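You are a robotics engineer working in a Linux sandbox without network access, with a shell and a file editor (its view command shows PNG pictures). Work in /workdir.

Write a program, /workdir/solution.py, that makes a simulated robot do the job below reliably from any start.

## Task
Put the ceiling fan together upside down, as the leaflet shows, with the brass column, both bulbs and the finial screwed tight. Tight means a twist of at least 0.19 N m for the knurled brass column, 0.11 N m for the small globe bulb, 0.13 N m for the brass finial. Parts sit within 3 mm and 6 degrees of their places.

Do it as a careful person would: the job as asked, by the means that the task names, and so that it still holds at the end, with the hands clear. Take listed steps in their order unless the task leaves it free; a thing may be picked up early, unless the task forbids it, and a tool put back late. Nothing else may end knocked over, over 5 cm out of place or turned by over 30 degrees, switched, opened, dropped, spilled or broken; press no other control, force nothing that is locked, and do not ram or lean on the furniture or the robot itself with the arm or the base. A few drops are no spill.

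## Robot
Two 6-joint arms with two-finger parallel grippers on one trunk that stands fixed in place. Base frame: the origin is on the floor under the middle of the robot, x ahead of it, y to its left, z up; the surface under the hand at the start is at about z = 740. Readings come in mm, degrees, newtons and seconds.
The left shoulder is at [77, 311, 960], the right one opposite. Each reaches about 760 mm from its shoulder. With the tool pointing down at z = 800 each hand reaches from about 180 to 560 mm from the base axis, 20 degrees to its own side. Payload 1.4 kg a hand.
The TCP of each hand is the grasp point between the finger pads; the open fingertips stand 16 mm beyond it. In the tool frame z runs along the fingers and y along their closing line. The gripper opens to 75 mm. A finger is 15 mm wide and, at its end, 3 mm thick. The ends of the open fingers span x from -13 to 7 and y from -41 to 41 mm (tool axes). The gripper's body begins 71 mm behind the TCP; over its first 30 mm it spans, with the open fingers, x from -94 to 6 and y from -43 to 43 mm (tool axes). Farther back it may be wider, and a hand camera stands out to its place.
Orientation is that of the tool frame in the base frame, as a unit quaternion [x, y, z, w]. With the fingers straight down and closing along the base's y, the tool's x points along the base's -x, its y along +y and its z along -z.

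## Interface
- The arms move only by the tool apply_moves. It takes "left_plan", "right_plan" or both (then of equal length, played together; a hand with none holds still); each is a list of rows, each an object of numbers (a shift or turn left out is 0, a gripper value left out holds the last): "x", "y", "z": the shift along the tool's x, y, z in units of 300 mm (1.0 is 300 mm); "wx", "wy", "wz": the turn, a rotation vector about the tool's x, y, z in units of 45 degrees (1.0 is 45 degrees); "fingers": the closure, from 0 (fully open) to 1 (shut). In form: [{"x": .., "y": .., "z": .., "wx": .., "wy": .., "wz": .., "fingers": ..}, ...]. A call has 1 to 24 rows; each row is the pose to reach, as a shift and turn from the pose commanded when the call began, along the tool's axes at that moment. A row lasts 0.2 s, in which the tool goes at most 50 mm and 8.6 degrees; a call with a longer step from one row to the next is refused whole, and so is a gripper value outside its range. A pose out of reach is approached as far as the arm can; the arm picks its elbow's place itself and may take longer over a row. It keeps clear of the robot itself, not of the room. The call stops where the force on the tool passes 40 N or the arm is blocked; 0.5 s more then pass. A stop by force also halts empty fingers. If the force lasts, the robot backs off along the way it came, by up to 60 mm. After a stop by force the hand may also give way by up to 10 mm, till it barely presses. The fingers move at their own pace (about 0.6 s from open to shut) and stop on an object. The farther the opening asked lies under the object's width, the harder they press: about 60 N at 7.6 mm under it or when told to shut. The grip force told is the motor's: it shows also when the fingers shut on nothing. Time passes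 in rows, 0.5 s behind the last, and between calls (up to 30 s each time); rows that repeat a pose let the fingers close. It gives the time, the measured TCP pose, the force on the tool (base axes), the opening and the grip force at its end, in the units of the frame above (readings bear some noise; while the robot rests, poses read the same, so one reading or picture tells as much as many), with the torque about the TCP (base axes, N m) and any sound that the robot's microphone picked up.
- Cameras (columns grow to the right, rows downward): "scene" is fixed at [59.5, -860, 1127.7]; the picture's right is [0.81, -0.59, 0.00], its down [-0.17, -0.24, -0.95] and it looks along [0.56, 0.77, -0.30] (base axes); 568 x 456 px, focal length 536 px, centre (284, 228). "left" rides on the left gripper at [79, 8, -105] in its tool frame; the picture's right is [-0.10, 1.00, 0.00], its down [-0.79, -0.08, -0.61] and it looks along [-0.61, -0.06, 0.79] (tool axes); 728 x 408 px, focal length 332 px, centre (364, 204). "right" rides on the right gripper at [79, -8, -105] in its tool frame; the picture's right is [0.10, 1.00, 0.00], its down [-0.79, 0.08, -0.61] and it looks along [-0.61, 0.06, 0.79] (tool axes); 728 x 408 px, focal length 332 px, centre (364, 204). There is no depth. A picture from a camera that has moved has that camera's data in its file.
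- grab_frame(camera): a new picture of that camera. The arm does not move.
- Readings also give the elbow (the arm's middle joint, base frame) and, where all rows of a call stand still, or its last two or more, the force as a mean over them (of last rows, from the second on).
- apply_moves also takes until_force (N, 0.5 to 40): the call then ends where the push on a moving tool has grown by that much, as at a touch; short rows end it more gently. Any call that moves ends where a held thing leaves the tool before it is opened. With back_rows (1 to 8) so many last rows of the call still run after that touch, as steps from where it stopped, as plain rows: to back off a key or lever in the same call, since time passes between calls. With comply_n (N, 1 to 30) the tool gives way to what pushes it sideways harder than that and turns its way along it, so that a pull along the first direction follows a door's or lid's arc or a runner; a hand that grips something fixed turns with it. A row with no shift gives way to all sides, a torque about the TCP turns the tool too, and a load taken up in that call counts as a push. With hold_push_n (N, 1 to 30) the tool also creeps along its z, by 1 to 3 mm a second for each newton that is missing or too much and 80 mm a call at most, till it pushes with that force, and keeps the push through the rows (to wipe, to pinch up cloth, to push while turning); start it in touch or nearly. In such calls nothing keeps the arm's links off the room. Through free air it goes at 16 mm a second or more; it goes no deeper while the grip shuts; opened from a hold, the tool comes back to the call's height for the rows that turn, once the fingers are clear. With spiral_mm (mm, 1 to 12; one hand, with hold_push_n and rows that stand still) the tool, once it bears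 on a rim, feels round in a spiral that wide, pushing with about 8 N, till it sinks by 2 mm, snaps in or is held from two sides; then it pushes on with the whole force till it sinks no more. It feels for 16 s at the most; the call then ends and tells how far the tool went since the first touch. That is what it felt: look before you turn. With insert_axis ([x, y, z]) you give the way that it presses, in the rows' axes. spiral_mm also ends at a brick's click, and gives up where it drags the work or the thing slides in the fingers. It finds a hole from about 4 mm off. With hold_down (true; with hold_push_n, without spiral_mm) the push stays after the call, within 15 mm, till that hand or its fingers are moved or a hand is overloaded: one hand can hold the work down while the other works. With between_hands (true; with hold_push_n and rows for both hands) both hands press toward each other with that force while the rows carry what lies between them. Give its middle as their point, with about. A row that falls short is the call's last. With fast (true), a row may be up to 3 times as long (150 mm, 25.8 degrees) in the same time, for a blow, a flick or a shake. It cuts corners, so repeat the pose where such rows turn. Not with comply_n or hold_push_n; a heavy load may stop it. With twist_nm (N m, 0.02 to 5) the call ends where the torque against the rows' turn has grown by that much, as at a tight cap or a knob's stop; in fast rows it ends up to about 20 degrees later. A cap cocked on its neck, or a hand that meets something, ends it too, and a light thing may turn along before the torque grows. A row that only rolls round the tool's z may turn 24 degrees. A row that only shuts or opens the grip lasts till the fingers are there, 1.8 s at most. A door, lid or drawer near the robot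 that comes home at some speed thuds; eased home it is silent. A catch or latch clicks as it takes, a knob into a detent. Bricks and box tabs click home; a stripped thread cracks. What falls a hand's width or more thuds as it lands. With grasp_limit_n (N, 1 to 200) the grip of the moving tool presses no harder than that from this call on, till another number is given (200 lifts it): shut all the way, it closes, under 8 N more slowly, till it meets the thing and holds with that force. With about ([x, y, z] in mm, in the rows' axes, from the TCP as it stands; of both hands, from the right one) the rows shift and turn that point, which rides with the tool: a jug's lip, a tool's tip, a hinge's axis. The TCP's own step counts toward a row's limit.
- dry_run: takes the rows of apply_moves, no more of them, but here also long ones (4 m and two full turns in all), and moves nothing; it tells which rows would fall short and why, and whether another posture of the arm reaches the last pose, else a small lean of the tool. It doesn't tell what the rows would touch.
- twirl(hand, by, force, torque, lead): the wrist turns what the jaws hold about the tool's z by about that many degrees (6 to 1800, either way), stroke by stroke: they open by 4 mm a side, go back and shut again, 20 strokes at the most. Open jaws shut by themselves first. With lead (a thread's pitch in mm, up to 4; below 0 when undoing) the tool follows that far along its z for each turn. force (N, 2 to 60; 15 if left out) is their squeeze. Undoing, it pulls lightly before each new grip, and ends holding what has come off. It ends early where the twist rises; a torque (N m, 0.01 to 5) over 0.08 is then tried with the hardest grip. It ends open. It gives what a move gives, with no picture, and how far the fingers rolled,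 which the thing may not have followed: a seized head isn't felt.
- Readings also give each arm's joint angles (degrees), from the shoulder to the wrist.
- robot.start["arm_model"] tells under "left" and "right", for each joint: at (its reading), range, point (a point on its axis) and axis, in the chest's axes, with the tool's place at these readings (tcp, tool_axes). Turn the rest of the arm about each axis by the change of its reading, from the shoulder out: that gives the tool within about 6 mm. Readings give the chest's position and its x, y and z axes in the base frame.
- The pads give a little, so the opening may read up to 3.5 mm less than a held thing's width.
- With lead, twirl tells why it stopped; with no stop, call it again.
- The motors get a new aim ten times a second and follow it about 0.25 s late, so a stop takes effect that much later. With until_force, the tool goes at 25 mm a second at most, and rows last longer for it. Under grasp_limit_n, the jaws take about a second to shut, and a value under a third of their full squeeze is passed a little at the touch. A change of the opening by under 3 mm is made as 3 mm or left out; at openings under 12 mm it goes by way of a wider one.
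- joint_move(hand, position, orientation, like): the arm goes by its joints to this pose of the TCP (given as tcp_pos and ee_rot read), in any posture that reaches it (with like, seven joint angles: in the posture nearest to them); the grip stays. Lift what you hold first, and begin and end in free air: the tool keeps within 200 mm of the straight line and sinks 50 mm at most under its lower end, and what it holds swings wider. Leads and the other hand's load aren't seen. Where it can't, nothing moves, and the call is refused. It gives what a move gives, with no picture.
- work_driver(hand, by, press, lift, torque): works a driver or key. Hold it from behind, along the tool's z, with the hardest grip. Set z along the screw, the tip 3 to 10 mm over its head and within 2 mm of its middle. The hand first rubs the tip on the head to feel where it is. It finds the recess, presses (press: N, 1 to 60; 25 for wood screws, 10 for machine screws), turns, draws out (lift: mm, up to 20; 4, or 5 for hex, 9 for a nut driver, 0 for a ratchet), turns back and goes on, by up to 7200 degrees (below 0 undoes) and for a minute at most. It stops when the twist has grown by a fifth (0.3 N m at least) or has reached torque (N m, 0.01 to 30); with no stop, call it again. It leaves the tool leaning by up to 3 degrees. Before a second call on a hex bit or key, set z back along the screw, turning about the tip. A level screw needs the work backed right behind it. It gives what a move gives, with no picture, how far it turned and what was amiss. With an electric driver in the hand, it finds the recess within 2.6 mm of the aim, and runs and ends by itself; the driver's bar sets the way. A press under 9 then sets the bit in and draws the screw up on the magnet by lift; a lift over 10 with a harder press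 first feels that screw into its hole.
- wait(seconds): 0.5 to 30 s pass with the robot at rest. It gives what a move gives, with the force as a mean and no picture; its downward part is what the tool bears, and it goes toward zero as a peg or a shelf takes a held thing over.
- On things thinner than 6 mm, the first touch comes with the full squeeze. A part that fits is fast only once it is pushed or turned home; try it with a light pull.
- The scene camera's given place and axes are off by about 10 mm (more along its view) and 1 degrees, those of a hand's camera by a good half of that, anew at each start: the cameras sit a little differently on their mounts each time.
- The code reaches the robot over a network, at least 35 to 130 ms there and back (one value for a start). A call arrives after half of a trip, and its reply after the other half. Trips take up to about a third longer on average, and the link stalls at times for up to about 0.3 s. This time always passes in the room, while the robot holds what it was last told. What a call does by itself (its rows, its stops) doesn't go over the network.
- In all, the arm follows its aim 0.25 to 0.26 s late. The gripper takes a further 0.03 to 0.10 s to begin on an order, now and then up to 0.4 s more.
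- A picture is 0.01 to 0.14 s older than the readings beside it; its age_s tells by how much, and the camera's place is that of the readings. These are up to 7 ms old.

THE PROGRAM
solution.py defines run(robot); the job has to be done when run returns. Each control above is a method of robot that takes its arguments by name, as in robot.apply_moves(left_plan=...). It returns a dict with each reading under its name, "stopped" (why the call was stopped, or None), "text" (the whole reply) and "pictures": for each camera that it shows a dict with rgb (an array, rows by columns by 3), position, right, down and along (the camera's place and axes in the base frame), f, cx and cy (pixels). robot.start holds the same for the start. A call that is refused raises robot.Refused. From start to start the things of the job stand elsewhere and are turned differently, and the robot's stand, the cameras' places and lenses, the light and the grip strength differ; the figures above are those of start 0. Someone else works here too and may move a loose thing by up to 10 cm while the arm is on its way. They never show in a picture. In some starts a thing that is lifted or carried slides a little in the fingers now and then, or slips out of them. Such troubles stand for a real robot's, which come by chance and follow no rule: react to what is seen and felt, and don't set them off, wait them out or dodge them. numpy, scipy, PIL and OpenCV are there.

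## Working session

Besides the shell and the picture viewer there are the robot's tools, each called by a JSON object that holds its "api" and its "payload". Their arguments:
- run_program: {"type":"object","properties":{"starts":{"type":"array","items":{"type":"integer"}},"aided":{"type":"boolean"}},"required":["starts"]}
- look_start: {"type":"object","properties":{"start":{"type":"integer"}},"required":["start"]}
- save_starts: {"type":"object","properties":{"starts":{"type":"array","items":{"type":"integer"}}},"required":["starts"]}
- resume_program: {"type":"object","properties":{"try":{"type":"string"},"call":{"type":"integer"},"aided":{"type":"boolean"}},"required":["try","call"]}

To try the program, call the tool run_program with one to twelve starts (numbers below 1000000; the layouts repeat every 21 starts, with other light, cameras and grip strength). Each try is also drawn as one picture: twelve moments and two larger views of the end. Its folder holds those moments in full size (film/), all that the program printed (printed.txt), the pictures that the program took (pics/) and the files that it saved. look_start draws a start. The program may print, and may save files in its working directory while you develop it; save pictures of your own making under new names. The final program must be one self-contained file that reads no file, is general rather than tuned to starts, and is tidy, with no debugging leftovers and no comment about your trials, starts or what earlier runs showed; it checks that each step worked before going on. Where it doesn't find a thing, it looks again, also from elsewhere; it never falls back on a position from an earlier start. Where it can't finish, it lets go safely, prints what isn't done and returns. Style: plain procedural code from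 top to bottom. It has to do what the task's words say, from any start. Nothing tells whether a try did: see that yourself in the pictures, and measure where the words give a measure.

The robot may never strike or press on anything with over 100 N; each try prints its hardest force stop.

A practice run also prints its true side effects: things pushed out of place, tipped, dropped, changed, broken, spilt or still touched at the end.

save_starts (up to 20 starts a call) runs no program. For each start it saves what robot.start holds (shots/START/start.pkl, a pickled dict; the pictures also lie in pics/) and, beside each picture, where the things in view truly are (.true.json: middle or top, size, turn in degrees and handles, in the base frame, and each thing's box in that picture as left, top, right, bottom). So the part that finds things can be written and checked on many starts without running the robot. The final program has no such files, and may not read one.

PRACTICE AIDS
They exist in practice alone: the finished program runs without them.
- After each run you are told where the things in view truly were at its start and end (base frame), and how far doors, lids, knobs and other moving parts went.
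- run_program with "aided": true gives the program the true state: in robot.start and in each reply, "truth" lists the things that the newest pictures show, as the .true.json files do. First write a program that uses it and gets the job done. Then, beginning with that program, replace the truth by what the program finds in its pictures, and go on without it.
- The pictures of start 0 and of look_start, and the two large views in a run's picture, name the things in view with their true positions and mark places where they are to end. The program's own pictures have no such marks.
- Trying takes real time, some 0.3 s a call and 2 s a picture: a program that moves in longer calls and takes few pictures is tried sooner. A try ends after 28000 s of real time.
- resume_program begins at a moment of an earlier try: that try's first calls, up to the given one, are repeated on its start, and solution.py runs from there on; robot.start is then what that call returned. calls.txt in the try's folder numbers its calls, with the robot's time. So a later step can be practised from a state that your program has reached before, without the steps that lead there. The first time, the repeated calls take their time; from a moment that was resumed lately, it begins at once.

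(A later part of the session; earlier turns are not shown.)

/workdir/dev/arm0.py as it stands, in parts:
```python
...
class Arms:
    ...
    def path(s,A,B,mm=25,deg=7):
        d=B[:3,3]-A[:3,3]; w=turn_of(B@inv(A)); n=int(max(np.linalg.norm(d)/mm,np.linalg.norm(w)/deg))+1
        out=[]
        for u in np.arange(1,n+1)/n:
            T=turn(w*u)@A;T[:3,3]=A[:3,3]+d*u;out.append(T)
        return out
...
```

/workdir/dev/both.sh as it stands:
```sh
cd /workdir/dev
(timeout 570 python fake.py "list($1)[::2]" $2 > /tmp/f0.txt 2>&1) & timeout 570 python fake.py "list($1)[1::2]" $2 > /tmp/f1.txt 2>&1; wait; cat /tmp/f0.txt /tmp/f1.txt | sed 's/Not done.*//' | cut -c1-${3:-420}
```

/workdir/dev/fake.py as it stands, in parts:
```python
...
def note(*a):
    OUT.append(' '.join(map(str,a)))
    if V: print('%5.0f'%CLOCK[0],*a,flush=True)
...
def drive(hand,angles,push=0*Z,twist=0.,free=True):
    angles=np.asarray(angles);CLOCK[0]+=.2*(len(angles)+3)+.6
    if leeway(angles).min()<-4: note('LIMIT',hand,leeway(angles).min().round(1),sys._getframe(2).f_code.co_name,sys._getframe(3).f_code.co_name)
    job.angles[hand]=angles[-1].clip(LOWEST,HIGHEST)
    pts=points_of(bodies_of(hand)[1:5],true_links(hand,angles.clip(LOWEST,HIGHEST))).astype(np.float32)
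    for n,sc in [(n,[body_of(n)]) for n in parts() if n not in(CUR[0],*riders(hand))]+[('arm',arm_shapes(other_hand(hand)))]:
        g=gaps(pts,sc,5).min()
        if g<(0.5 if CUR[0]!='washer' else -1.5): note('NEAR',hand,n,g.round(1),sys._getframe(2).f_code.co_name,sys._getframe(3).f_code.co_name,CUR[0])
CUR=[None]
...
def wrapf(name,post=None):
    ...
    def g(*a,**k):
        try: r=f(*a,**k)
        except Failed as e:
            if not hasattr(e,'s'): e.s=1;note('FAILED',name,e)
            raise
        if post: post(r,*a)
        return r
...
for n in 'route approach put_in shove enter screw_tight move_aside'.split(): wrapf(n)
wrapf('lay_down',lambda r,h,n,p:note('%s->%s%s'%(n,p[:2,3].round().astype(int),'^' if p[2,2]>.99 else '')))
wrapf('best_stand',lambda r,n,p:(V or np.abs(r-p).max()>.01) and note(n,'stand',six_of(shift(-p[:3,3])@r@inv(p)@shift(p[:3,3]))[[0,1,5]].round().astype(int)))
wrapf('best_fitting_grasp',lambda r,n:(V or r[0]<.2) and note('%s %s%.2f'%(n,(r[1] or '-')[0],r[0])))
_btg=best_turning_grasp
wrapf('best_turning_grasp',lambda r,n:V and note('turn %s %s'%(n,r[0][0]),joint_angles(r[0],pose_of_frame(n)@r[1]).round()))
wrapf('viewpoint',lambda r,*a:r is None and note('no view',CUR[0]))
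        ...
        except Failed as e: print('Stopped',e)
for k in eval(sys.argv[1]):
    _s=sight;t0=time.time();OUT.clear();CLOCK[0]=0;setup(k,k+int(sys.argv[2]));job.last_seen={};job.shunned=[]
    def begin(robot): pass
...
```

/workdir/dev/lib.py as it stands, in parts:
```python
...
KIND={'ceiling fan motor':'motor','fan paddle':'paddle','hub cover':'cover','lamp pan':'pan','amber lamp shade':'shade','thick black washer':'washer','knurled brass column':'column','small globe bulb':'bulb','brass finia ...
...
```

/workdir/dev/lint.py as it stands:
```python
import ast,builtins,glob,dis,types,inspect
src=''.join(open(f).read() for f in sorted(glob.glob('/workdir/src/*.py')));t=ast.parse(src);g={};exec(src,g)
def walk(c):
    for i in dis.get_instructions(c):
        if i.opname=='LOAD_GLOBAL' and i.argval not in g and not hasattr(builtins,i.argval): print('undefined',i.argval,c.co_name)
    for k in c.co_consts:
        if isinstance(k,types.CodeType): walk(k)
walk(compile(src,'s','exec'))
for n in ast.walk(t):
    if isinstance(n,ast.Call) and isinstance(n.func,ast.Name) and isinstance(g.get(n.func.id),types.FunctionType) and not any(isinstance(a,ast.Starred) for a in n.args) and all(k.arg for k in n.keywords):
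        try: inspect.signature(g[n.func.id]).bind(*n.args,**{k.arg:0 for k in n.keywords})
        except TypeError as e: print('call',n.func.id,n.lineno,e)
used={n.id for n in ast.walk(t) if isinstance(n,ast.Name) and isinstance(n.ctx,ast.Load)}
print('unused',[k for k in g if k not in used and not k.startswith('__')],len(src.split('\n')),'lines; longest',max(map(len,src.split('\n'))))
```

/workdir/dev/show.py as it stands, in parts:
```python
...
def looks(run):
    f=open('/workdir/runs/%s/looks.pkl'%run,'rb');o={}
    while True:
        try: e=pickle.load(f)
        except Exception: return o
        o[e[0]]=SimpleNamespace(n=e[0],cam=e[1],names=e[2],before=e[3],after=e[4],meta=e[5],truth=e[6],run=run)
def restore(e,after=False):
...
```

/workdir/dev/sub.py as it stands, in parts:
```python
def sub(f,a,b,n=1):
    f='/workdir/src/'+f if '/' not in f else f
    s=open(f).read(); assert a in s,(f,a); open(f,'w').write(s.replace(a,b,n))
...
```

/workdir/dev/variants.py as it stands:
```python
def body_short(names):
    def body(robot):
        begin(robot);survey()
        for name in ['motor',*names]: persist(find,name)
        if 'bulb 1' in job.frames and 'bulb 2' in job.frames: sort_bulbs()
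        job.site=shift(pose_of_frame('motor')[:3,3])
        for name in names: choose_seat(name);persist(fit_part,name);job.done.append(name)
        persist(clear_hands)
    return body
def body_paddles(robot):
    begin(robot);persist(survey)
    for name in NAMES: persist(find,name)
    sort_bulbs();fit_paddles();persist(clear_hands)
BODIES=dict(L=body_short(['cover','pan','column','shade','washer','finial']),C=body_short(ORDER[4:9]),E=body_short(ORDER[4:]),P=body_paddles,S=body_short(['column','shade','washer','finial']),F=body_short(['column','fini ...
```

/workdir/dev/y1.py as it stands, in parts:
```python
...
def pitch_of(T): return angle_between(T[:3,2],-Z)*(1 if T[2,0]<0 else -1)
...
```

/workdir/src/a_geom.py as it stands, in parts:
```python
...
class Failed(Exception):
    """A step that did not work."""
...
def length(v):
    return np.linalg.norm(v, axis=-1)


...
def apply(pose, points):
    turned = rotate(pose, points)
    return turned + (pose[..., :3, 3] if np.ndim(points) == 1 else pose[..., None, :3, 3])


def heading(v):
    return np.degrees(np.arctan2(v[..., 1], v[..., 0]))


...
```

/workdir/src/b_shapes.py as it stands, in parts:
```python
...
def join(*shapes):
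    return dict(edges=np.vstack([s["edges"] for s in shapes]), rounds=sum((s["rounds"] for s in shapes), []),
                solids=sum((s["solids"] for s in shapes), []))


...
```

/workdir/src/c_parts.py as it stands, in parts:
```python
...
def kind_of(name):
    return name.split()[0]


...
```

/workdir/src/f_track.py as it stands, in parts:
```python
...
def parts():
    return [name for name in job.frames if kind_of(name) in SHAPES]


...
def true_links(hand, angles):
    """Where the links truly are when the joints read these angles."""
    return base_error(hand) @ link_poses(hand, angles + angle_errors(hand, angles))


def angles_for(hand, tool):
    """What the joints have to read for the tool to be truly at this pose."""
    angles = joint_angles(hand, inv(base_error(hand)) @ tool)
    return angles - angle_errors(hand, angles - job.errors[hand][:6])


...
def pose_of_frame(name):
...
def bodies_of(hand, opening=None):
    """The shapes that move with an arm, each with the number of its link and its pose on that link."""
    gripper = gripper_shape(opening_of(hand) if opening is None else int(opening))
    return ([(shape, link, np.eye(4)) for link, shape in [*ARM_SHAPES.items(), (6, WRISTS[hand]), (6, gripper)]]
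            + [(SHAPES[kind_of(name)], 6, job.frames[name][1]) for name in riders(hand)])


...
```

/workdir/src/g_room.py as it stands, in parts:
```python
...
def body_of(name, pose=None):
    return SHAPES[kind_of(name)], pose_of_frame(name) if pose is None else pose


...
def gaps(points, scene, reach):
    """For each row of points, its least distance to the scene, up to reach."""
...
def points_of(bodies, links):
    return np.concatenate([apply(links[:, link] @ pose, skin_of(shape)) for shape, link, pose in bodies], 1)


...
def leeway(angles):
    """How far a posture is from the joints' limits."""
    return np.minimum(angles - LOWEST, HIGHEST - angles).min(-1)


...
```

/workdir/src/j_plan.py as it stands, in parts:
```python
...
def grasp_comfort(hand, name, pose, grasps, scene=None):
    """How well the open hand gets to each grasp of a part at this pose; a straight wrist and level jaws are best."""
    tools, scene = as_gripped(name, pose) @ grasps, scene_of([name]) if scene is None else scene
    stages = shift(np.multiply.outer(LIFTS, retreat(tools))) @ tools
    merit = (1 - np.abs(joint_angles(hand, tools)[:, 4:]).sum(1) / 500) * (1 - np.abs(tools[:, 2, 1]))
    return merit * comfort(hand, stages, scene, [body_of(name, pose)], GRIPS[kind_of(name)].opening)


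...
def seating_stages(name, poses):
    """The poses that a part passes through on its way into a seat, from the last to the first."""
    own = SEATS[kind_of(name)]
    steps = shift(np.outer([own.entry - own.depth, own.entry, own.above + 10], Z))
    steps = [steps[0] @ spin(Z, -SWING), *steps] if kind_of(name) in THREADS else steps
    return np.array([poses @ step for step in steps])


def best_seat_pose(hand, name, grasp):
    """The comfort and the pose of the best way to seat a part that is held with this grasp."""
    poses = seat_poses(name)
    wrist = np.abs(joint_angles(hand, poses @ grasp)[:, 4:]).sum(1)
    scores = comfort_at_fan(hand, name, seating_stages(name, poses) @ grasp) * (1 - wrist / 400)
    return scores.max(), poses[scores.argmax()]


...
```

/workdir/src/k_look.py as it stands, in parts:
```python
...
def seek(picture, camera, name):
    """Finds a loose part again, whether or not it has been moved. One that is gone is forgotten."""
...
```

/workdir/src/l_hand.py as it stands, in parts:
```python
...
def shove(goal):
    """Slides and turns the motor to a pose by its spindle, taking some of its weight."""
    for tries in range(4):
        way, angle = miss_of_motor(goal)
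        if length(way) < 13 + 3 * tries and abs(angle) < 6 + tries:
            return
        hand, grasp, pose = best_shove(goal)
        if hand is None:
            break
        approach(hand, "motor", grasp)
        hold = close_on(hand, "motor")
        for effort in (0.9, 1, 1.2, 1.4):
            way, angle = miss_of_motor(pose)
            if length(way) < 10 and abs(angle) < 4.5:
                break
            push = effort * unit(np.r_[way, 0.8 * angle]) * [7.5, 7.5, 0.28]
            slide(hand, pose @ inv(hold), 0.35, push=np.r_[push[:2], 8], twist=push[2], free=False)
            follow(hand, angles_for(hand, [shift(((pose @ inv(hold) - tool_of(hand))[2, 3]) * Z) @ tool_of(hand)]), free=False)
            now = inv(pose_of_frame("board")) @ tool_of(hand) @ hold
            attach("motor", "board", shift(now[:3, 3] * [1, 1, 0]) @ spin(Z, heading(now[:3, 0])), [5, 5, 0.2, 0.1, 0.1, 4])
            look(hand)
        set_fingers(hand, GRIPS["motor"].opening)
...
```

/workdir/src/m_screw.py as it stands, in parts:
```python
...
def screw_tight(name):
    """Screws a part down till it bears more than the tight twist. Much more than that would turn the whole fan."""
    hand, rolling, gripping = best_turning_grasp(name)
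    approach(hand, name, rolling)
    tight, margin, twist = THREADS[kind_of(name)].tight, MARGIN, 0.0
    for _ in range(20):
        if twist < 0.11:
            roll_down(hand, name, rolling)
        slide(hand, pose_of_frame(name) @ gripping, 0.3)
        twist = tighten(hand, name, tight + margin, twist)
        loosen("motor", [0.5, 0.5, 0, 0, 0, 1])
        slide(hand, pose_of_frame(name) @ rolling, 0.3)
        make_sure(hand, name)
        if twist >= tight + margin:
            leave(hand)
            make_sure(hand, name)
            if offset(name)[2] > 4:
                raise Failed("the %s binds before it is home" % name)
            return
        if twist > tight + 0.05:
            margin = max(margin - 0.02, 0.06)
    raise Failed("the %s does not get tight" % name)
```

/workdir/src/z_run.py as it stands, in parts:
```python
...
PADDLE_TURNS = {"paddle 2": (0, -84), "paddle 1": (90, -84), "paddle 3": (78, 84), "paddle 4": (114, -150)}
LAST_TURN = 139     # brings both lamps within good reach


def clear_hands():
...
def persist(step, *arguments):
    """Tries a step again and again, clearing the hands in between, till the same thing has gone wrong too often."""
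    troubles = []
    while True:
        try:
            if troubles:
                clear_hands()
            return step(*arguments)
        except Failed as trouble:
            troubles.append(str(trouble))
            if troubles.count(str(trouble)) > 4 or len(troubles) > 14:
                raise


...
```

```bash
cd /workdir/dev; python - <<'E'
s=open('fake.py').read()
s=s.replace("""note('%s %s%.2f'%(n,(r[1] or '-')[0],r[0])))""","""note('%s %s%.2f'%(n,(r[1] or '-')[0],r[0])+('(g%.2f s%.2f p%.0f)'%(grasp_comfort(r[1],n,pose_of_frame(n),r[2][None])[0],best_seat_pose(r[1],n,r[2])[0],pitch_of(r[2])) if r[1] else '')))""")
s=s.replace("(0.5 if CUR[0]!='washer' else -1.5)","(0.5 if CUR[0]!='washer' else -2.5)")
s=s.replace("""wrapf('lay_down',lambda r,h,n,p:note(""","""wrapf('lay_down',lambda r,h,n,p:(V or os.environ.get('L') or n in job.seats) and note(""")
s=s.replace("""(V or np.abs(r-p).max()>.01) and note""","""V and note""")
s=s.replace("for k in eval(sys.argv[1]):\n","""_tk=take
def take(h,n,g):
    if kind_of(n)=='bulb':
        a=np.degrees(np.arcsin(abs(g[2,1])));d=apply(inv(g),GRIPS['bulb'].point)[2]
        if a>35 or d>7: note('%s askew %.0f depth %.0f'%(n,a,d))
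    _tk(h,n,g)
for k in eval(sys.argv[1]):
""")
open('fake.py','w').write(s)
E
bash both.sh "range(21)" 0 520;  bash both.sh "range(21)" 100 520
```

```text
0 robot 1123 s, cpu 30 s: B1 askew 40 depth 12
2 robot 1158 s, cpu 25 s: B1 askew 43 depth 12
4 robot 1109 s, cpu 31 s: B2 askew 21 depth 12 | P1 r0.17(g0.60 s0.36 p-8) | B1 l0.16(g0.23 s1.00 p70)
6 robot 1031 s, cpu 19 s: B1 r0.15(g0.30 s0.76 p70)
8 robot 1079 s, cpu 22 s: 
10 robot 1170 s, cpu 27 s: B2 askew 38 depth 4
12 robot 1053 s, cpu 33 s: B2 askew 38 depth 4 | B1 -0.00 | B1 askew 38 depth 4 | B1->[ 401 -377] | B2 l0.06(g0.73 s0.10 p64)
14 robot 1158 s, cpu 27 s: LIMIT left -4.3 travel survey | B1 askew 40 depth 12 | P4 l0.18(g0.44 s0.55 p-8)
16 robot 1100 s, cpu 20 s: P1 r0.10(g0.45 s0.27 p-8) | B2 askew 47 depth 4 | NEAR right board 0.3 rise take B2
18 robot 1123 s, cpu 18 s: 
20 robot 1093 s, cpu 22 s: 
1 robot 1157 s, cpu 35 s: B1 askew 56 depth 4 | B2 askew 38 depth 4
3 robot 1107 s, cpu 24 s: 
5 robot 1129 s, cpu 27 s: 
7 robot 1142 s, cpu 22 s: B2 askew 38 depth 6
9 robot 1108 s, cpu 20 s: B2 askew 10 depth 12 | P1 r0.12(g0.43 s0.37 p-8)
11 robot 1140 s, cpu 24 s: B2 askew 38 depth 4 | P1 r0.05(g0.64 s0.13 p-4)
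13 robot 1152 s, cpu 25 s: B2 askew 38 depth 4
15 robot 1108 s, cpu 26 s: 
17 robot 1057 s, cpu 21 s: B1 askew 43 depth 12 | finial l0.18(g0.30 s1.00 p50)
19 robot 1118 s, cpu 20 s: 
0 robot 1142 s, cpu 36 s: B1 askew 40 depth 12 | B2 askew 47 depth 4 | P1 r0.19(g0.60 s0.31 p-12) | B2 l0.08(g1.00 s0.09 p64)
2 robot 1105 s, cpu 20 s: B1 askew 43 depth 12
4 robot 1141 s, cpu 27 s: B2 askew 21 depth 12 | B1 r0.07(g0.28 s0.32 p52)
6 robot 1103 s, cpu 25 s: B2 askew 47 depth 12
8 robot 1094 s, cpu 24 s: B2 askew 47 depth 4
10 robot 1113 s, cpu 23 s: 
12 robot 1004 s, cpu 23 s: B1 r0.10(g0.18 s0.77 p70) | finial r0.13(g0.22 s0.99 p50)
14 robot 1123 s, cpu 31 s: B1 askew 40 depth 12 | P1 r0.14(g0.46 s0.39 p-8)
16 robot 1141 s, cpu 30 s: B2 askew 56 depth 4
18 robot 1128 s, cpu 27 s: 
20 robot 1112 s, cpu 34 s: B2 askew 47 depth 4
1 robot 1123 s, cpu 26 s: 
3 robot 1078 s, cpu 22 s: 
5 robot 1129 s, cpu 22 s: 
7 robot 1083 s, cpu 33 s: P1 r0.19(g0.47 s0.53 p-8)
9 robot 1141 s, cpu 32 s: 
11 robot 1157 s, cpu 22 s: 
13 robot 1153 s, cpu 27 s: B2 askew 38 depth 4
15 robot 1093 s, cpu 35 s: 
17 robot 1036 s, cpu 27 s: B1 askew 56 depth 4
19 robot 1117 s, cpu 30 s: B2 askew 38 depth 4
```

```bash
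cd /workdir/dev; python - <<'E'
s=open('fake.py').read()
s=s.replace("_tk=take\n","""def explain(h,n,g):
    sc,p=best_seat_pose(h,n,g);st=seating_stages(n,p)@g;A=angles_for(h,st);fan=['motor',*job.done];op=GRIPS[kind_of(n)].width+12
    for a in A:
        links=true_links(h,a[None]);pts=points_of(bodies_of(h,op)[1:5],links).astype(np.float32);tips=length(pts[0]-links[0,6,:3,3])<op/2+18
        o=[(gaps(pts[:,~tips],[body_of(x)],12)[0].round(1),x) for x in parts() if x!=n]+[(gaps(pts[:,~tips],[(PEDESTAL,np.eye(4))],12)[0].round(1),'ped')]
        note('\\n   ',a.round(),'lee %.0f'%leeway(a),'tips %.1f'%gaps(pts[:,tips],[body_of(x) for x in fan],9)[0],min(o))
if os.environ.get('X'):
    _bf=best_fitting_grasp
    def best_fitting_grasp(n):
        r=_bf(n)
        if r[1] and best_seat_pose(r[1],n,r[2])[0]<.4: explain(r[1],n,r[2])
        return r
_tk=take
""")
open('fake.py','w').write(s)
E
X=1 bash both.sh "[11,12,16,9]" 0 520
```

```text
11 robot 1140 s, cpu 29 s: B2 askew 38 depth 4 | P1 r0.05(g0.64 s0.13 p-4) | 
    [ 21.  43.  75.  65.  -6. 115.] lee 3 tips 3.1 (np.float64(12.0), 'board') | 
    [ 21.  42.  73.  69.  -6. 115.] lee 3 tips 9.0 (np.float64(12.0), 'board') | 
    [ 21.  41.  67.  76.  -6. 115.] lee 3 tips 9.0 (np.float64(12.0), 'board')
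16 robot 1100 s, cpu 28 s: P1 r0.10(g0.45 s0.27 p-8) | 
    [ 20.  45.  75.  60.  -8. 112.] lee 6 tips 2.5 (np.float64(12.0), 'board') | 
    [ 20.  43.  72.  64.  -8. 112.] lee 6 tips 9.0 (np.float64(12.0), 'board') | 
    [ 20.  42.  67.  71.  -8. 112.] lee 6 tips 9.0 (np.float64(12.0), 'board') | 
    [ -19.   43.   76.   52.    9. -109.] lee 9 tips 1.9 (np.float64(12.0), 'board') | 
    [ -19.   42.   74.   56.    9. -109.] lee 9 tips 9.0 (np.float64(12.0), 'board') | 
    [ -19.   40.   68.   63.    9. -109.] lee 9 tips 9.0 (np.float64(12.0), 'board') | B2 askew 47 depth 4 | NEAR right board 0.3 rise take B2
12 robot 1053 s, cpu 33 s: B2 askew 38 depth 4 | 
    [ 20.  43.  79.  51. -11. 109.] lee 9 tips 1.9 (np.float64(12.0), 'board') | 
    [ 20.  42.  77.  55. -11. 109.] lee 9 tips 9.0 (np.float64(12.0), 'board') | 
    [ 20.  40.  72.  62. -11. 109.] lee 9 tips 9.0 (np.float64(12.0), 'board') | B1 -0.00 | B1 askew 38 depth 4 | B1->[ 401 -377] | B2 l0.06(g0.73 s0.10 p64) | 
    [-50.  30.  94.  -2. -44. -23.] lee 44 tips 3.5 (np.float64(3.4), 'column') | 
    [-53.  44.  66.  35. -62. -52.] lee 26 tips 7.4 (np.float64(8.8), 'column') | 
    [-53.  43.  65.  36. -62. -52.] lee 26 tips 7.9 (np.float64(12.0), 'board') | 
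    [-53.  43.  58.  44. -62. -52.] lee 26 tips 9.0 (np.float64(12.0), 'board')
9 robot 1108 s, cpu 31 s: B2 askew 10 depth 12 | P1 r0.12(g0.43 s0.37 p-8) | 
    [ 19.  41.  80.  58.  -4. 111.] lee 7 tips 2.5 (np.float64(12.0), 'board') | 
    [ 19.  40.  77.  62.  -4. 111.] lee 7 tips 9.0 (np.float64(12.0), 'board') | 
    [ 19.  38.  72.  69.  -4. 111.] lee 7 tips 9.0 (np.float64(12.0), 'board')
```

```bash
cd /workdir/dev; cat > mv.py <<'E'
"""mv.py runs: jumps of things that no hand was near"""
from show import *
for d in sorted(glob.glob('/workdir/runs/'+sys.argv[1])):
    L=looks(d.split('/')[-1]);last={};o=[]
    for n,e in L.items():
        fr=e.before['frames'];r=e.before['reply']
        for t in e.truth:
            k=KIND.get(t['name'],t['name'])
            if k in('paddle','bulb','motor'): continue
            c=np.array(t['centre'])
            if k in fr and fr[k][0]!='board': last.pop(k,None);continue
            if k in last and length(c-last[k][0])>12 and c[2]<830: o.append('%s t%.0f-%.0f %s->%s'%(k,last[k][1],r['t'],last[k][0].astype(int),c.astype(int)))
            last[k]=(c,r['t'])
        for k in list(last):
            if k in fr and fr[k][0]!='board': del last[k]
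    print(d[-2:],' | '.join(o))
E
python mv.py "017_*"; python mv.py "016_*"; grep -h "lies otherwise\|not where" ../runs/01[67]_*/trace.txt | sed 's/.*: //' | sort | uniq -c
```

```text
63 cedar block t46-46 [560  50 471]->[560 125 471] | cedar block t46-49 [560 125 471]->[560  50 471] | cedar block t49-49 [560  50 471]->[560 125 471] | cedar block t49-51 [560 125 471]->[560  50 471] | cedar block t51-51 [560  50 471]->[560 125 471] | cedar block t51-55 [560 125 471]->[560  50 471] | cedar block t55-55 [560  50 471]->[560 125 471] | cedar block t55-60 [560 125 471]->[560 200 471] | cedar block t70-125 [560 200 471]->[560  50 471] | cedar block t134-143 [560  50 471]->[560 200 471] | cedar block t151-151 [560 200 471]->[560 125 471] | cedar block t151-154 [560 125 471]->[560 200 471] | cedar block t169-169 [560 200 471]->[560 125 471] | cedar block t169-173 [560 125 471]->[560 200 471] | cedar block t183-183 [560 200 471]->[560 125 471] | cedar block t183-186 [560 125 471]->[560 200 471] | cedar block t186-197 [560 200 471]->[560  50 471] | cedar block t200-200 [560  50 471]->[560 125 471] | cedar block t200-203 [560 125 471]->[560  50 471] | cedar block t203-203 [560  50 471]->[560 125 471] | cedar block t203-205 [560 125 471]->[560  50 471] | cedar block t205-205 [560  50 471]->[560 125 471] | cedar block t205-209 [560 125 471]->[560  50 471] | cedar block t209-209 [560  50 471]->[560 125 471] | cedar block t209-217 [560 125 471]->[560 200 471] | cedar block t224-224 [560 200 471]->[560 125 471] | cedar block t224-227 [560 125 471]->[560 200 471] | cedar block t227-241 [560 200 471]->[560  50 471] | cedar block t241-241 [560  50 471]->[560 125 471] | cedar block t241-243 [560 125 471]->[560  50 471] | cedar block t243-243 [560  50 471]->[560 125 471] | cedar block t243-251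 [560 125 471]->[560  50 471] | cedar block t251-251 [560  50 471]->[560 125 471] | cedar block t251-255 [560 125 471]->[560  50 471] | cedar block t255-255 [560  50 471]->[560 125 471] | cedar block t255-280 [560 125 471]->[560  50 471] | cedar block t296-296 [560  50 471]->[560 125 471] | cedar block t296-296 [560 125 471]->[560  50 471] | cedar block t296-296 [560  50 471]->[560 125 471] | cedar block t296-300 [560 125 471]->[560  50 471] | cedar block t300-300 [560  50 471]->[560 125 471] | cedar block t300-300 [560 125 471]->[560  50 471] | cedar block t300-300 [560  50 471]->[560 125 471] | cedar block t300-303 [560 125 471]->[560  50 471] | cedar block t303-303 [560  50 471]->[560 125 471] | cedar block t303-303 [560 125 471]->[560  50 471] | cedar block t303-303 [560  50 471]->[560 125 471] | cedar block t303-305 [560 125 471]->[560  50 471] | cedar block t305-305 [560  50 471]->[560 125 471] | cedar block t305-305 [560 125 471]->[560  50 471] | cedar block t305-305 [560  50 471]->[560 125 471] | cedar block t305-308 [560 125 471]->[560  50 471] | cedar block t308-308 [560  50 471]->[560 125 471] | cedar block t308-308 [560 125 471]->[560  50 471] | cedar block t308-308 [560  50 471]->[560 125 471] | cedar block t308-309 [560 125 471]->[560  50 471] | cedar block t309-309 [560  50 471]->[560 125 471] | cedar block t309-309 [560 125 471]->[560  50 471] | cedar block t309-309 [560  50 471]->[560 125 471] | cedar block t309-312 [560 125 471]->[560  50 471] | cedar block t312-327 [560  50 471]->[560 200 471] | cedar block t331-331 [560 200 471]->[560 125 471] | cedar block t331-335 [560 125 471]->[560 200 471] | cedar block t344-344 [560 200 471]->[560 125 471] | cedar block t344-347 [560 125 471]->[560 200 471] | cedar block t362-362 [560 200 471]->[560 125 471] | cedar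 block t362-364 [560 125 471]->[560 200 471] | cedar block t364-364 [560 200 471]->[560 125 471] | cedar block t364-366 [560 125 471]->[560 200 471] | cedar block t366-366 [560 200 471]->[560 125 471] | cedar block t366-368 [560 125 471]->[560 200 471] | cedar block t368-368 [560 200 471]->[560 125 471] | cedar block t368-372 [560 125 471]->[560 200 471] | cedar block t372-372 [560 200 471]->[560 125 471] | cedar block t372-404 [560 125 471]->[560 200 471] | cedar block t410-410 [560 200 471]->[560 125 471] | cedar block t410-414 [560 125 471]->[560 200 471] | cedar block t424-424 [560 200 471]->[560 125 471] | cedar block t424-427 [560 125 471]->[560 200 471] | cedar block t427-438 [560 200 471]->[560  50 471] | cedar block t438-438 [560  50 471]->[560 125 471] | cedar block t438-440 [560 125 471]->[560  50 471] | cedar block t440-440 [560  50 471]->[560 125 471] | cedar block t440-455 [560 125 471]->[560  50 471] | cedar block t455-455 [560  50 471]->[560 125 471] | cedar block t455-459 [560 125 471]->[560  50 471] | cedar block t459-459 [560  50 471]->[560 125 471] | cedar block t459-474 [560 125 471]->[560  50 471] | cedar block t474-474 [560  50 471]->[560 125 471] | cedar block t474-476 [560 125 471]->[560  50 471] | cedar block t476-476 [560  50 471]->[560 125 471] | cedar block t476-478 [560 125 471]->[560  50 471] | cedar block t478-478 [560  50 471]->[560 125 471] | cedar block t478-479 [560 125 471]->[560  50 471] | cedar block t479-479 [560  50 471]->[560 125 471] | cedar block t479-485 [560 125 471]->[560  50 471] | cedar block t485-485 [560  50 471]->[560 125 471] | cedar block t485-519 [560 125 471]->[560  50 471] | cedar block t537-537 [560  50 471]->[560 125 471] | cedar block t537-537 [560 125 471]->[560  50 471] | cedar block t537-537 [560  50 471]->[560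 125 471] | cedar block t537-540 [560 125 471]->[560  50 471] | cedar block t540-540 [560  50 471]->[560 125 471] | cedar block t540-540 [560 125 471]->[560  50 471] | cedar block t540-540 [560  50 471]->[560 125 471] | cedar block t540-542 [560 125 471]->[560  50 471] | cedar block t542-542 [560  50 471]->[560 125 471] | cedar block t542-542 [560 125 471]->[560  50 471] | cedar block t542-542 [560  50 471]->[560 125 471] | cedar block t542-545 [560 125 471]->[560  50 471] | cedar block t545-559 [560  50 471]->[560 200 471] | cedar block t564-564 [560 200 471]->[560 125 471] | cedar block t564-568 [560 125 471]->[560 200 471] | cedar block t578-578 [560 200 471]->[560 125 471] | cedar block t578-580 [560 125 471]->[560 200 471] | cedar block t597-597 [560 200 471]->[560 125 471] | cedar block t597-601 [560 125 471]->[560 200 471] | cedar block t610-610 [560 200 471]->[560 125 471] | cedar block t610-613 [560 125 471]->[560 200 471] | cedar block t613-623 [560 200 471]->[560  50 471] | cedar block t623-623 [560  50 471]->[560 125 471] | cedar block t623-625 [560 125 471]->[560  50 471] | cedar block t625-625 [560  50 471]->[560 125 471] | cedar block t625-631 [560 125 471]->[560  50 471] | cedar block t631-631 [560  50 471]->[560 125 471] | cedar block t631-641 [560 125 471]->[560 200 471] | cedar block t641-641 [560 200 471]->[560 125 471] | cedar block t641-644 [560 125 471]->[560 200 471] | cedar block t644-644 [560 200 471]->[560 125 471] | cedar block t644-646 [560 125 471]->[560 200 471] | cedar block t646-646 [560 200 471]->[560 125 471] | cedar block t646-649 [560 125 471]->[560 200 471] | cedar block t649-649 [560 200 471]->[560 125 471] | cedar block t649-654 [560 125 471]->[560  50 471] | cedar block t654-654 [560  50 471]->[560 125 471] | cedar block t654-661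 [560 125 471]->[560  50 471] | cedar block t661-661 [560  50 471]->[560 125 471] | cedar block t661-664 [560 125 471]->[560  50 471] | cedar block t664-664 [560  50 471]->[560 125 471] | cedar block t664-664 [560 125 471]->[560  50 471] | cedar block t664-664 [560  50 471]->[560 125 471] | cedar block t664-669 [560 125 471]->[560  50 471] | cedar block t669-669 [560  50 471]->[560 125 471] | cedar block t669-669 [560 125 471]->[560  50 471] | cedar block t669-669 [560  50 471]->[560 125 471] | cedar block t669-674 [560 125 471]->[560  50 471] | cedar block t674-674 [560  50 471]->[560 125 471] | cedar block t674-674 [560 125 471]->[560  50 471] | cedar block t674-674 [560  50 471]->[560 125 471] | cedar block t674-677 [560 125 471]->[560  50 471] | cedar block t677-677 [560  50 471]->[560 125 471] | cedar block t677-677 [560 125 471]->[560  50 471] | cedar block t677-677 [560  50 471]->[560 125 471] | cedar block t677-679 [560 125 471]->[560  50 471] | cedar block t679-679 [560  50 471]->[560 125 471] | cedar block t679-679 [560 125 471]->[560  50 471] | cedar block t679-679 [560  50 471]->[560 125 471] | cedar block t679-682 [560 125 471]->[560  50 471] | cedar block t682-682 [560  50 471]->[560 125 471] | cedar block t682-682 [560 125 471]->[560  50 471] | cedar block t682-682 [560  50 471]->[560 125 471] | cedar block t682-695 [560 125 471]->[560 200 471] | cedar block t700-700 [560 200 471]->[560 125 471] | cedar block t700-704 [560 125 471]->[560 200 471] | cedar block t710-710 [560 200 471]->[560 125 471] | cedar block t710-718 [560 125 471]->[560 200 471] | cedar block t718-718 [560 200 471]->[560 125 471] | cedar block t718-720 [560 125 471]->[560 200 471] | cedar block t720-720 [560 200 471]->[560 125 471] | cedar block t720-729 [560 125 471]->[560 200 471] | cedar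 block t735-735 [560 200 471]->[560 125 471] | cedar block t735-738 [560 125 471]->[560 200 471] | cedar block t756-756 [560 200 471]->[560 125 471] | cedar block t756-758 [560 125 471]->[560 200 471] | cedar block t766-766 [560 200 471]->[560 125 471] | cedar block t766-768 [560 125 471]->[560 200 471] | cedar block t768-768 [560 200 471]->[560 125 471] | cedar block t768-772 [560 125 471]->[560 200 471] | cedar block t782-782 [560 200 471]->[560 125 471] | cedar block t782-785 [560 125 471]->[560 200 471] | cedar block t792-792 [560 200 471]->[560 125 471] | cedar block t792-794 [560 125 471]->[560 200 471] | cedar block t794-794 [560 200 471]->[560 125 471] | cedar block t794-798 [560 125 471]->[560 200 471] | cedar block t808-808 [560 200 471]->[560 125 471] | cedar block t808-810 [560 125 471]->[560 200 471] | cedar block t810-824 [560 200 471]->[560  50 471] | cedar block t824-824 [560  50 471]->[560 125 471] | cedar block t824-826 [560 125 471]->[560  50 471] | cedar block t826-826 [560  50 471]->[560 125 471] | cedar block t826-828 [560 125 471]->[560  50 471] | cedar block t828-828 [560  50 471]->[560 125 471] | cedar block t828-830 [560 125 471]->[560  50 471] | cedar block t830-830 [560  50 471]->[560 125 471] | cedar block t830-838 [560 125 471]->[560  50 471] | cedar block t838-838 [560  50 471]->[560 125 471] | cedar block t838-842 [560 125 471]->[560  50 471] | cedar block t842-842 [560  50 471]->[560 125 471] | cedar block t842-846 [560 125 471]->[560  50 471] | cedar block t846-846 [560  50 471]->[560 125 471] | cedar block t846-873 [560 125 471]->[560  50 471] | cedar block t873-873 [560  50 471]->[560 125 471] | cedar block t873-875 [560 125 471]->[560  50 471] | cedar block t875-875 [560  50 471]->[560 125 471] | cedar block t875-880 [560 125 471]->[560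  50 471] | cedar block t880-880 [560  50 471]->[560 125 471] | cedar block t880-921 [560 125 471]->[560  50 471] | cedar block t921-921 [560  50 471]->[560 125 471] | cedar block t921-921 [560 125 471]->[560  50 471] | cedar block t921-921 [560  50 471]->[560 125 471] | cedar block t921-924 [560 125 471]->[560  50 471] | cedar block t924-924 [560  50 471]->[560 125 471] | cedar block t924-924 [560 125 471]->[560  50 471] | cedar block t924-924 [560  50 471]->[560 125 471] | cedar block t924-951 [560 125 471]->[560  50 471] | cedar block t951-951 [560  50 471]->[560 125 471] | cedar block t951-951 [560 125 471]->[560  50 471] | cedar block t951-951 [560  50 471]->[560 125 471] | cedar block t951-954 [560 125 471]->[560  50 471] | cedar block t954-954 [560  50 471]->[560 125 471] | cedar block t954-954 [560 125 471]->[560  50 471] | cedar block t954-954 [560  50 471]->[560 125 471] | cedar block t954-956 [560 125 471]->[560  50 471] | cedar block t956-956 [560  50 471]->[560 125 471] | cedar block t956-956 [560 125 471]->[560  50 471] | cedar block t956-956 [560  50 471]->[560 125 471] | cedar block t956-972 [560 125 471]->[560 200 471] | cedar block t976-976 [560 200 471]->[560 125 471] | cedar block t976-978 [560 125 471]->[560 200 471] | cedar block t978-978 [560 200 471]->[560 125 471] | cedar block t978-980 [560 125 471]->[560 200 471] | cedar block t980-980 [560 200 471]->[560 125 471] | cedar block t980-984 [560 125 471]->[560 200 471] | cedar block t1054-1063 [560 200 471]->[560  50 471] | cedar block t1063-1063 [560  50 471]->[560 125 471] | cedar block t1063-1066 [560 125 471]->[560  50 471] | cedar block t1066-1066 [560  50 471]->[560 125 471] | cedar block t1066-1073 [560 125 471]->[560  50 471] | cedar block t1073-1073 [560  50 471]->[560 125 471] | cedar block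 t1073-1077 [560 125 471]->[560  50 471] | cedar block t1077-1077 [560  50 471]->[560 125 471] | cedar block t1077-1099 [560 125 471]->[560  50 471] | cedar block t1099-1099 [560  50 471]->[560 125 471] | cedar block t1099-1101 [560 125 471]->[560  50 471] | cedar block t1101-1101 [560  50 471]->[560 125 471] | cedar block t1101-1121 [560 125 471]->[560 200 471] | cedar block t1121-1121 [560 200 471]->[560 125 471] | cedar block t1121-1123 [560 125 471]->[560 200 471] | cedar block t1123-1123 [560 200 471]->[560 125 471] | cedar block t1123-1126 [560 125 471]->[560 200 471] | cedar block t1126-1126 [560 200 471]->[560 125 471] | cedar block t1126-1127 [560 125 471]->[560 200 471] | cedar block t1127-1127 [560 200 471]->[560 125 471] | cedar block t1127-1129 [560 125 471]->[560 200 471] | cedar block t1129-1129 [560 200 471]->[560 125 471] | cedar block t1129-1133 [560 125 471]->[560 200 471] | cedar block t1133-1133 [560 200 471]->[560 125 471] | cedar block t1133-1165 [560 125 471]->[560  50 471] | cedar block t1165-1165 [560  50 471]->[560 125 471] | cedar block t1165-1165 [560 125 471]->[560  50 471] | cedar block t1165-1165 [560  50 471]->[560 125 471] | cedar block t1165-1167 [560 125 471]->[560  50 471] | cedar block t1167-1167 [560  50 471]->[560 125 471] | cedar block t1167-1167 [560 125 471]->[560  50 471] | cedar block t1167-1167 [560  50 471]->[560 125 471] | cedar block t1167-1183 [560 125 471]->[560 200 471] | cedar block t1193-1228 [560 200 471]->[560  50 471] | cedar block t1229-1245 [560  50 471]->[560 200 471]
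65 
66 
67 
69 
71 
74 
75 finial t590-594 [ 354 -392  761]->[ 338 -363  761]
78 
79 
80 
83 
43 
44 
47 
48 
49 
50 
51 
53 cedar block t41-41 [560   0 471]->[560  75 471] | cedar block t41-43 [560  75 471]->[560   0 471] | cedar block t43-43 [560   0 471]->[560  75 471] | cedar block t43-45 [560  75 471]->[560   0 471] | cedar block t45-45 [560   0 471]->[560  75 471] | cedar block t45-49 [560  75 471]->[560   0 471] | cedar block t49-49 [560   0 471]->[560  75 471] | cedar block t49-73 [560  75 471]->[560   0 471] | cedar block t154-154 [560   0 471]->[560  75 471] | cedar block t154-158 [560  75 471]->[560   0 471] | cedar block t163-163 [560   0 471]->[560  75 471] | cedar block t163-170 [560  75 471]->[560   0 471] | cedar block t170-170 [560   0 471]->[560  75 471] | cedar block t170-173 [560  75 471]->[560   0 471] | cedar block t173-173 [560   0 471]->[560  75 471] | cedar block t173-182 [560  75 471]->[560   0 471] | cedar block t182-182 [560   0 471]->[560  75 471] | cedar block t182-185 [560  75 471]->[560   0 471] | cedar block t185-185 [560   0 471]->[560  75 471] | cedar block t185-187 [560  75 471]->[560   0 471] | cedar block t187-187 [560   0 471]->[560  75 471] | cedar block t187-189 [560  75 471]->[560   0 471] | cedar block t189-189 [560   0 471]->[560  75 471] | cedar block t189-190 [560  75 471]->[560   0 471] | cedar block t190-190 [560   0 471]->[560  75 471] | cedar block t190-194 [560  75 471]->[560   0 471] | cedar block t194-194 [560   0 471]->[560  75 471] | cedar block t194-200 [560  75 471]->[560   0 471] | cedar block t208-208 [560   0 471]->[560  75 471] | cedar block t208-211 [560  75 471]->[560   0 471] | cedar block t230-230 [560   0 471]->[560  75 471] | cedar block t230-234 [560  75 471]->[560   0 471] | cedar block t234-234 [560   0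 471]->[560  75 471] | cedar block t234-276 [560  75 471]->[560   0 471] | cedar block t292-292 [560   0 471]->[560  75 471] | cedar block t292-292 [560  75 471]->[560   0 471] | cedar block t292-292 [560   0 471]->[560  75 471] | cedar block t292-294 [560  75 471]->[560   0 471] | cedar block t294-294 [560   0 471]->[560  75 471] | cedar block t294-294 [560  75 471]->[560   0 471] | cedar block t294-294 [560   0 471]->[560  75 471] | cedar block t294-296 [560  75 471]->[560   0 471] | cedar block t296-296 [560   0 471]->[560  75 471] | cedar block t296-298 [560  75 471]->[560   0 471] | cedar block t311-311 [560   0 471]->[560  75 471] | cedar block t311-313 [560  75 471]->[560   0 471] | cedar block t313-313 [560   0 471]->[560  75 471] | cedar block t313-326 [560  75 471]->[560   0 471] | cedar block t326-326 [560   0 471]->[560  75 471] | cedar block t326-330 [560  75 471]->[560   0 471] | cedar block t330-330 [560   0 471]->[560  75 471] | cedar block t330-342 [560  75 471]->[560   0 471] | cedar block t342-342 [560   0 471]->[560  75 471] | cedar block t342-344 [560  75 471]->[560   0 471] | cedar block t344-344 [560   0 471]->[560  75 471] | cedar block t344-346 [560  75 471]->[560   0 471] | cedar block t346-346 [560   0 471]->[560  75 471] | cedar block t346-348 [560  75 471]->[560   0 471] | cedar block t348-348 [560   0 471]->[560  75 471] | cedar block t348-354 [560  75 471]->[560   0 471] | cedar block t354-354 [560   0 471]->[560  75 471] | cedar block t354-380 [560  75 471]->[560   0 471] | cedar block t389-389 [560   0 471]->[560  75 471] | cedar block t389-389 [560  75 471]->[560   0 471] | cedar block t389-389 [560   0 471]->[560  75 471] | cedar block t389-395 [560  75 471]->[560   0 471] | cedar block t395-395 [560   0 471]->[560  75 471] | cedar block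 t395-395 [560  75 471]->[560   0 471] | cedar block t395-395 [560   0 471]->[560  75 471] | cedar block t395-409 [560  75 471]->[560   0 471] | cedar block t409-409 [560   0 471]->[560  75 471] | cedar block t409-409 [560  75 471]->[560   0 471] | cedar block t409-409 [560   0 471]->[560  75 471] | cedar block t409-412 [560  75 471]->[560   0 471] | cedar block t412-412 [560   0 471]->[560  75 471] | cedar block t412-412 [560  75 471]->[560   0 471] | cedar block t412-412 [560   0 471]->[560  75 471] | cedar block t412-413 [560  75 471]->[560   0 471] | cedar block t413-413 [560   0 471]->[560  75 471] | cedar block t413-416 [560  75 471]->[560   0 471] | cedar block t428-428 [560   0 471]->[560  75 471] | cedar block t428-430 [560  75 471]->[560   0 471] | cedar block t430-430 [560   0 471]->[560  75 471] | cedar block t430-436 [560  75 471]->[560   0 471] | cedar block t436-436 [560   0 471]->[560  75 471] | cedar block t436-447 [560  75 471]->[560 150 471] | cedar block t447-447 [560 150 471]->[560  75 471] | cedar block t447-455 [560  75 471]->[560 150 471] | cedar block t455-455 [560 150 471]->[560  75 471] | cedar block t455-458 [560  75 471]->[560 150 471] | cedar block t458-458 [560 150 471]->[560  75 471] | cedar block t458-460 [560  75 471]->[560 150 471] | cedar block t460-460 [560 150 471]->[560  75 471] | cedar block t460-464 [560  75 471]->[560 150 471] | cedar block t464-464 [560 150 471]->[560  75 471] | cedar block t468-468 [560  75 471]->[560   0 471] | cedar block t468-474 [560   0 471]->[560  75 471] | cedar block t474-474 [560  75 471]->[560   0 471] | cedar block t474-476 [560   0 471]->[560  75 471] | cedar block t476-476 [560  75 471]->[560   0 471] | cedar block t476-476 [560   0 471]->[560  75 471] | cedar block t476-476 [560  75 471]->[560   0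 471] | cedar block t476-482 [560   0 471]->[560  75 471] | cedar block t482-482 [560  75 471]->[560   0 471] | cedar block t482-482 [560   0 471]->[560  75 471] | cedar block t482-482 [560  75 471]->[560   0 471] | cedar block t482-484 [560   0 471]->[560  75 471] | cedar block t484-484 [560  75 471]->[560   0 471] | cedar block t484-484 [560   0 471]->[560  75 471] | cedar block t484-484 [560  75 471]->[560   0 471] | cedar block t484-489 [560   0 471]->[560  75 471] | cedar block t489-489 [560  75 471]->[560   0 471] | cedar block t489-489 [560   0 471]->[560  75 471] | cedar block t489-489 [560  75 471]->[560   0 471] | cedar block t489-492 [560   0 471]->[560  75 471] | cedar block t492-492 [560  75 471]->[560   0 471] | cedar block t492-492 [560   0 471]->[560  75 471] | cedar block t492-492 [560  75 471]->[560   0 471] | cedar block t492-496 [560   0 471]->[560  75 471] | cedar block t496-496 [560  75 471]->[560   0 471] | cedar block t496-496 [560   0 471]->[560  75 471] | cedar block t496-496 [560  75 471]->[560   0 471] | cedar block t496-501 [560   0 471]->[560  75 471] | cedar block t501-501 [560  75 471]->[560 150 471] | cedar block t501-501 [560 150 471]->[560  75 471] | cedar block t501-501 [560  75 471]->[560 150 471] | cedar block t510-510 [560 150 471]->[560  75 471] | cedar block t510-519 [560  75 471]->[560 150 471] | cedar block t519-519 [560 150 471]->[560  75 471] | cedar block t519-522 [560  75 471]->[560 150 471] | cedar block t522-522 [560 150 471]->[560  75 471] | cedar block t527-527 [560  75 471]->[560   0 471] | cedar block t527-536 [560   0 471]->[560 150 471] | cedar block t536-536 [560 150 471]->[560  75 471] | cedar block t536-539 [560  75 471]->[560 150 471] | cedar block t539-539 [560 150 471]->[560  75 471] | cedar block t539-541 [560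  75 471]->[560 150 471] | cedar block t541-541 [560 150 471]->[560  75 471] | cedar block t541-544 [560  75 471]->[560 150 471] | cedar block t544-544 [560 150 471]->[560  75 471] | cedar block t549-549 [560  75 471]->[560   0 471] | cedar block t549-555 [560   0 471]->[560  75 471] | cedar block t555-555 [560  75 471]->[560   0 471] | cedar block t555-558 [560   0 471]->[560  75 471] | cedar block t558-558 [560  75 471]->[560   0 471] | cedar block t558-558 [560   0 471]->[560  75 471] | cedar block t558-558 [560  75 471]->[560   0 471] | cedar block t558-561 [560   0 471]->[560  75 471] | cedar block t561-561 [560  75 471]->[560   0 471] | cedar block t561-561 [560   0 471]->[560  75 471] | cedar block t561-561 [560  75 471]->[560   0 471] | cedar block t561-566 [560   0 471]->[560  75 471] | cedar block t566-566 [560  75 471]->[560   0 471] | cedar block t566-566 [560   0 471]->[560  75 471] | cedar block t566-566 [560  75 471]->[560   0 471] | cedar block t566-569 [560   0 471]->[560  75 471] | cedar block t569-569 [560  75 471]->[560   0 471] | cedar block t569-569 [560   0 471]->[560  75 471] | cedar block t569-569 [560  75 471]->[560   0 471] | cedar block t569-573 [560   0 471]->[560  75 471] | cedar block t573-573 [560  75 471]->[560   0 471] | cedar block t573-573 [560   0 471]->[560  75 471] | cedar block t573-573 [560  75 471]->[560   0 471] | cedar block t573-580 [560   0 471]->[560  75 471] | cedar block t580-580 [560  75 471]->[560   0 471] | cedar block t580-580 [560   0 471]->[560  75 471] | cedar block t580-580 [560  75 471]->[560   0 471] | cedar block t580-584 [560   0 471]->[560  75 471] | cedar block t584-584 [560  75 471]->[560   0 471] | cedar block t584-584 [560   0 471]->[560  75 471] | cedar block t584-584 [560  75 471]->[560   0 471] | cedar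 block t584-595 [560   0 471]->[560 150 471] | cedar block t595-595 [560 150 471]->[560  75 471] | cedar block t595-605 [560  75 471]->[560 150 471] | cedar block t605-605 [560 150 471]->[560  75 471] | cedar block t605-608 [560  75 471]->[560 150 471] | cedar block t608-608 [560 150 471]->[560  75 471] | cedar block t616-627 [560  75 471]->[560 150 471] | cedar block t627-627 [560 150 471]->[560  75 471] | cedar block t627-630 [560  75 471]->[560 150 471] | cedar block t630-630 [560 150 471]->[560  75 471] | cedar block t630-632 [560  75 471]->[560 150 471] | cedar block t632-632 [560 150 471]->[560  75 471] | cedar block t632-634 [560  75 471]->[560 150 471] | cedar block t634-634 [560 150 471]->[560  75 471] | cedar block t634-637 [560  75 471]->[560 150 471] | cedar block t637-637 [560 150 471]->[560  75 471] | cedar block t637-640 [560  75 471]->[560 150 471] | cedar block t640-640 [560 150 471]->[560  75 471] | cedar block t645-645 [560  75 471]->[560   0 471] | cedar block t645-651 [560   0 471]->[560  75 471] | cedar block t651-651 [560  75 471]->[560   0 471] | cedar block t651-653 [560   0 471]->[560  75 471] | cedar block t653-653 [560  75 471]->[560   0 471] | cedar block t653-653 [560   0 471]->[560  75 471] | cedar block t653-653 [560  75 471]->[560   0 471] | cedar block t653-664 [560   0 471]->[560  75 471] | cedar block t664-664 [560  75 471]->[560   0 471] | cedar block t664-664 [560   0 471]->[560  75 471] | cedar block t664-664 [560  75 471]->[560   0 471]
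54 
55 
56 
59 
      5 the bulb 1 lies otherwise than it seemed
      4 the bulb 2 lies otherwise than it seemed
      1 the finial lies otherwise than it seemed
      5 the motor is not where it was
      1 the paddle 1 lies otherwise than it seemed
      3 the paddle 3 lies otherwise than it seemed
      2 the paddle 4 lies otherwise than it seemed
      3 the shade is not where it was
```

```bash
cd /workdir/dev; sed -i "s/if k in('paddle','bulb','motor'): continue/if k in('paddle','bulb','motor') or k not in SHAPES: continue/" mv.py; cat > /tmp/e3.py <<'E'
import sys;sys.path.insert(0,'/workdir/dev')
from sub import *
sub('l_hand.py','length(way) < 13 + 3 * tries and abs(angle) < 6 + tries','length(way) < 12 + 4 * tries and abs(angle) < 5 + 1.5 * tries')
sub('l_hand.py','if length(way) < 10 and abs(angle) < 4.5:','if length(way) < 9 and abs(angle) < 4:')
sub('z_run.py','''LAST_TURN = 139     # brings both lamps within good reach
''','''LAST_TURN = 139     # brings both lamps within good reach
PATIENCE = 3600     # seconds after which nothing is tried again
''')
sub('z_run.py','''            if troubles.count(str(trouble)) > 4 or len(troubles) > 14:
                raise
''','''            if troubles.count(str(trouble)) > 4 or len(troubles) > 14 or job.reply["t"] > PATIENCE:
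                raise
            print("Trying again at %.0f s, as %s." % (job.reply["t"], trouble))
''')
sub('m_screw.py','''                raise Failed("the %s binds before it is home" % name)
            return
''','''                raise Failed("the %s binds before it is home" % name)
            print("The %s is tight, at about %.2f N m." % (name, twist))
            return
''')
E
python /tmp/e3.py; python lint.py; cat smoke.py; python smoke.py 2>&1 | tail -5 | cut -c1-300
cat > a6.py <<'E'
from show import *
L=looks('017_start66');name='bulb 2'
for n in (65,66,67):
    e=L[n];p=restore(e,False);h0=heading(pose_of_frame(name)[:3,2]);t0=time.time();seek(p,e.cam,name);print(n,h0.round(),heading(pose_of_frame(name)[:3,2]).round(),'%.1fs'%(time.time()-t0))
E
python a6.py
```

```text
unused [] 2166 lines; longest 132
"""real code paths on a saved look: hunt/scan/seek with hooks"""
from show import *
import lib,os;os.chdir('/tmp')
L=looks('016_start44')
for n in (1,2,3,4,5,6,7,8):
    e=L[n];p=restore(e) if n==1 else (take_readings(e.before['reply']),prepare(dict(e.meta,rgb=cv2.imread('/workdir/runs/%s/j/%d.jpg'%(e.run,e.n))[...,::-1])))[1]
    job.shunned=[];lib.picture_from=lambda h:p;t=time.time();scan(e.cam);print(n,e.cam,'%.1fs'%(time.time()-t),[x for x in NAMES if x not in job.frames])
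for x in NAMES[5:9]: print(x,six_of(job.frames[x][1]).round(0) if x in job.frames else None)
job.seats['washer']=('motor',shift(200*Z));forget('washer');job.last_seen['washer']=pose_of_frame('motor')[:3,3];print(hunt(p,e.cam,'washer'))
       [  3.67,  22.86,  14.95,  -0.12,   0.27,   0.3 ],
       [ -7.71,  14.95,  15.97,   0.98,  -0.6 ,  -0.7 ],
       [  0.53,  -0.12,   0.98, 190.14,   3.14,  -4.56],
       [ -0.62,   0.27,  -0.6 ,   3.14,  86.21,  94.99],
       [ -0.66,   0.3 ,  -0.7 ,  -4.56,  94.99, 105.02]]), amount=np.float64(48.914879688279015), share=np.float64(0.8136742894714714), evidence=np.float64(25.066885887323963))
65 143.0 32.0 3.2s
66 146.0 33.0 2.4s
67 146.0 34.0 3.7s
```

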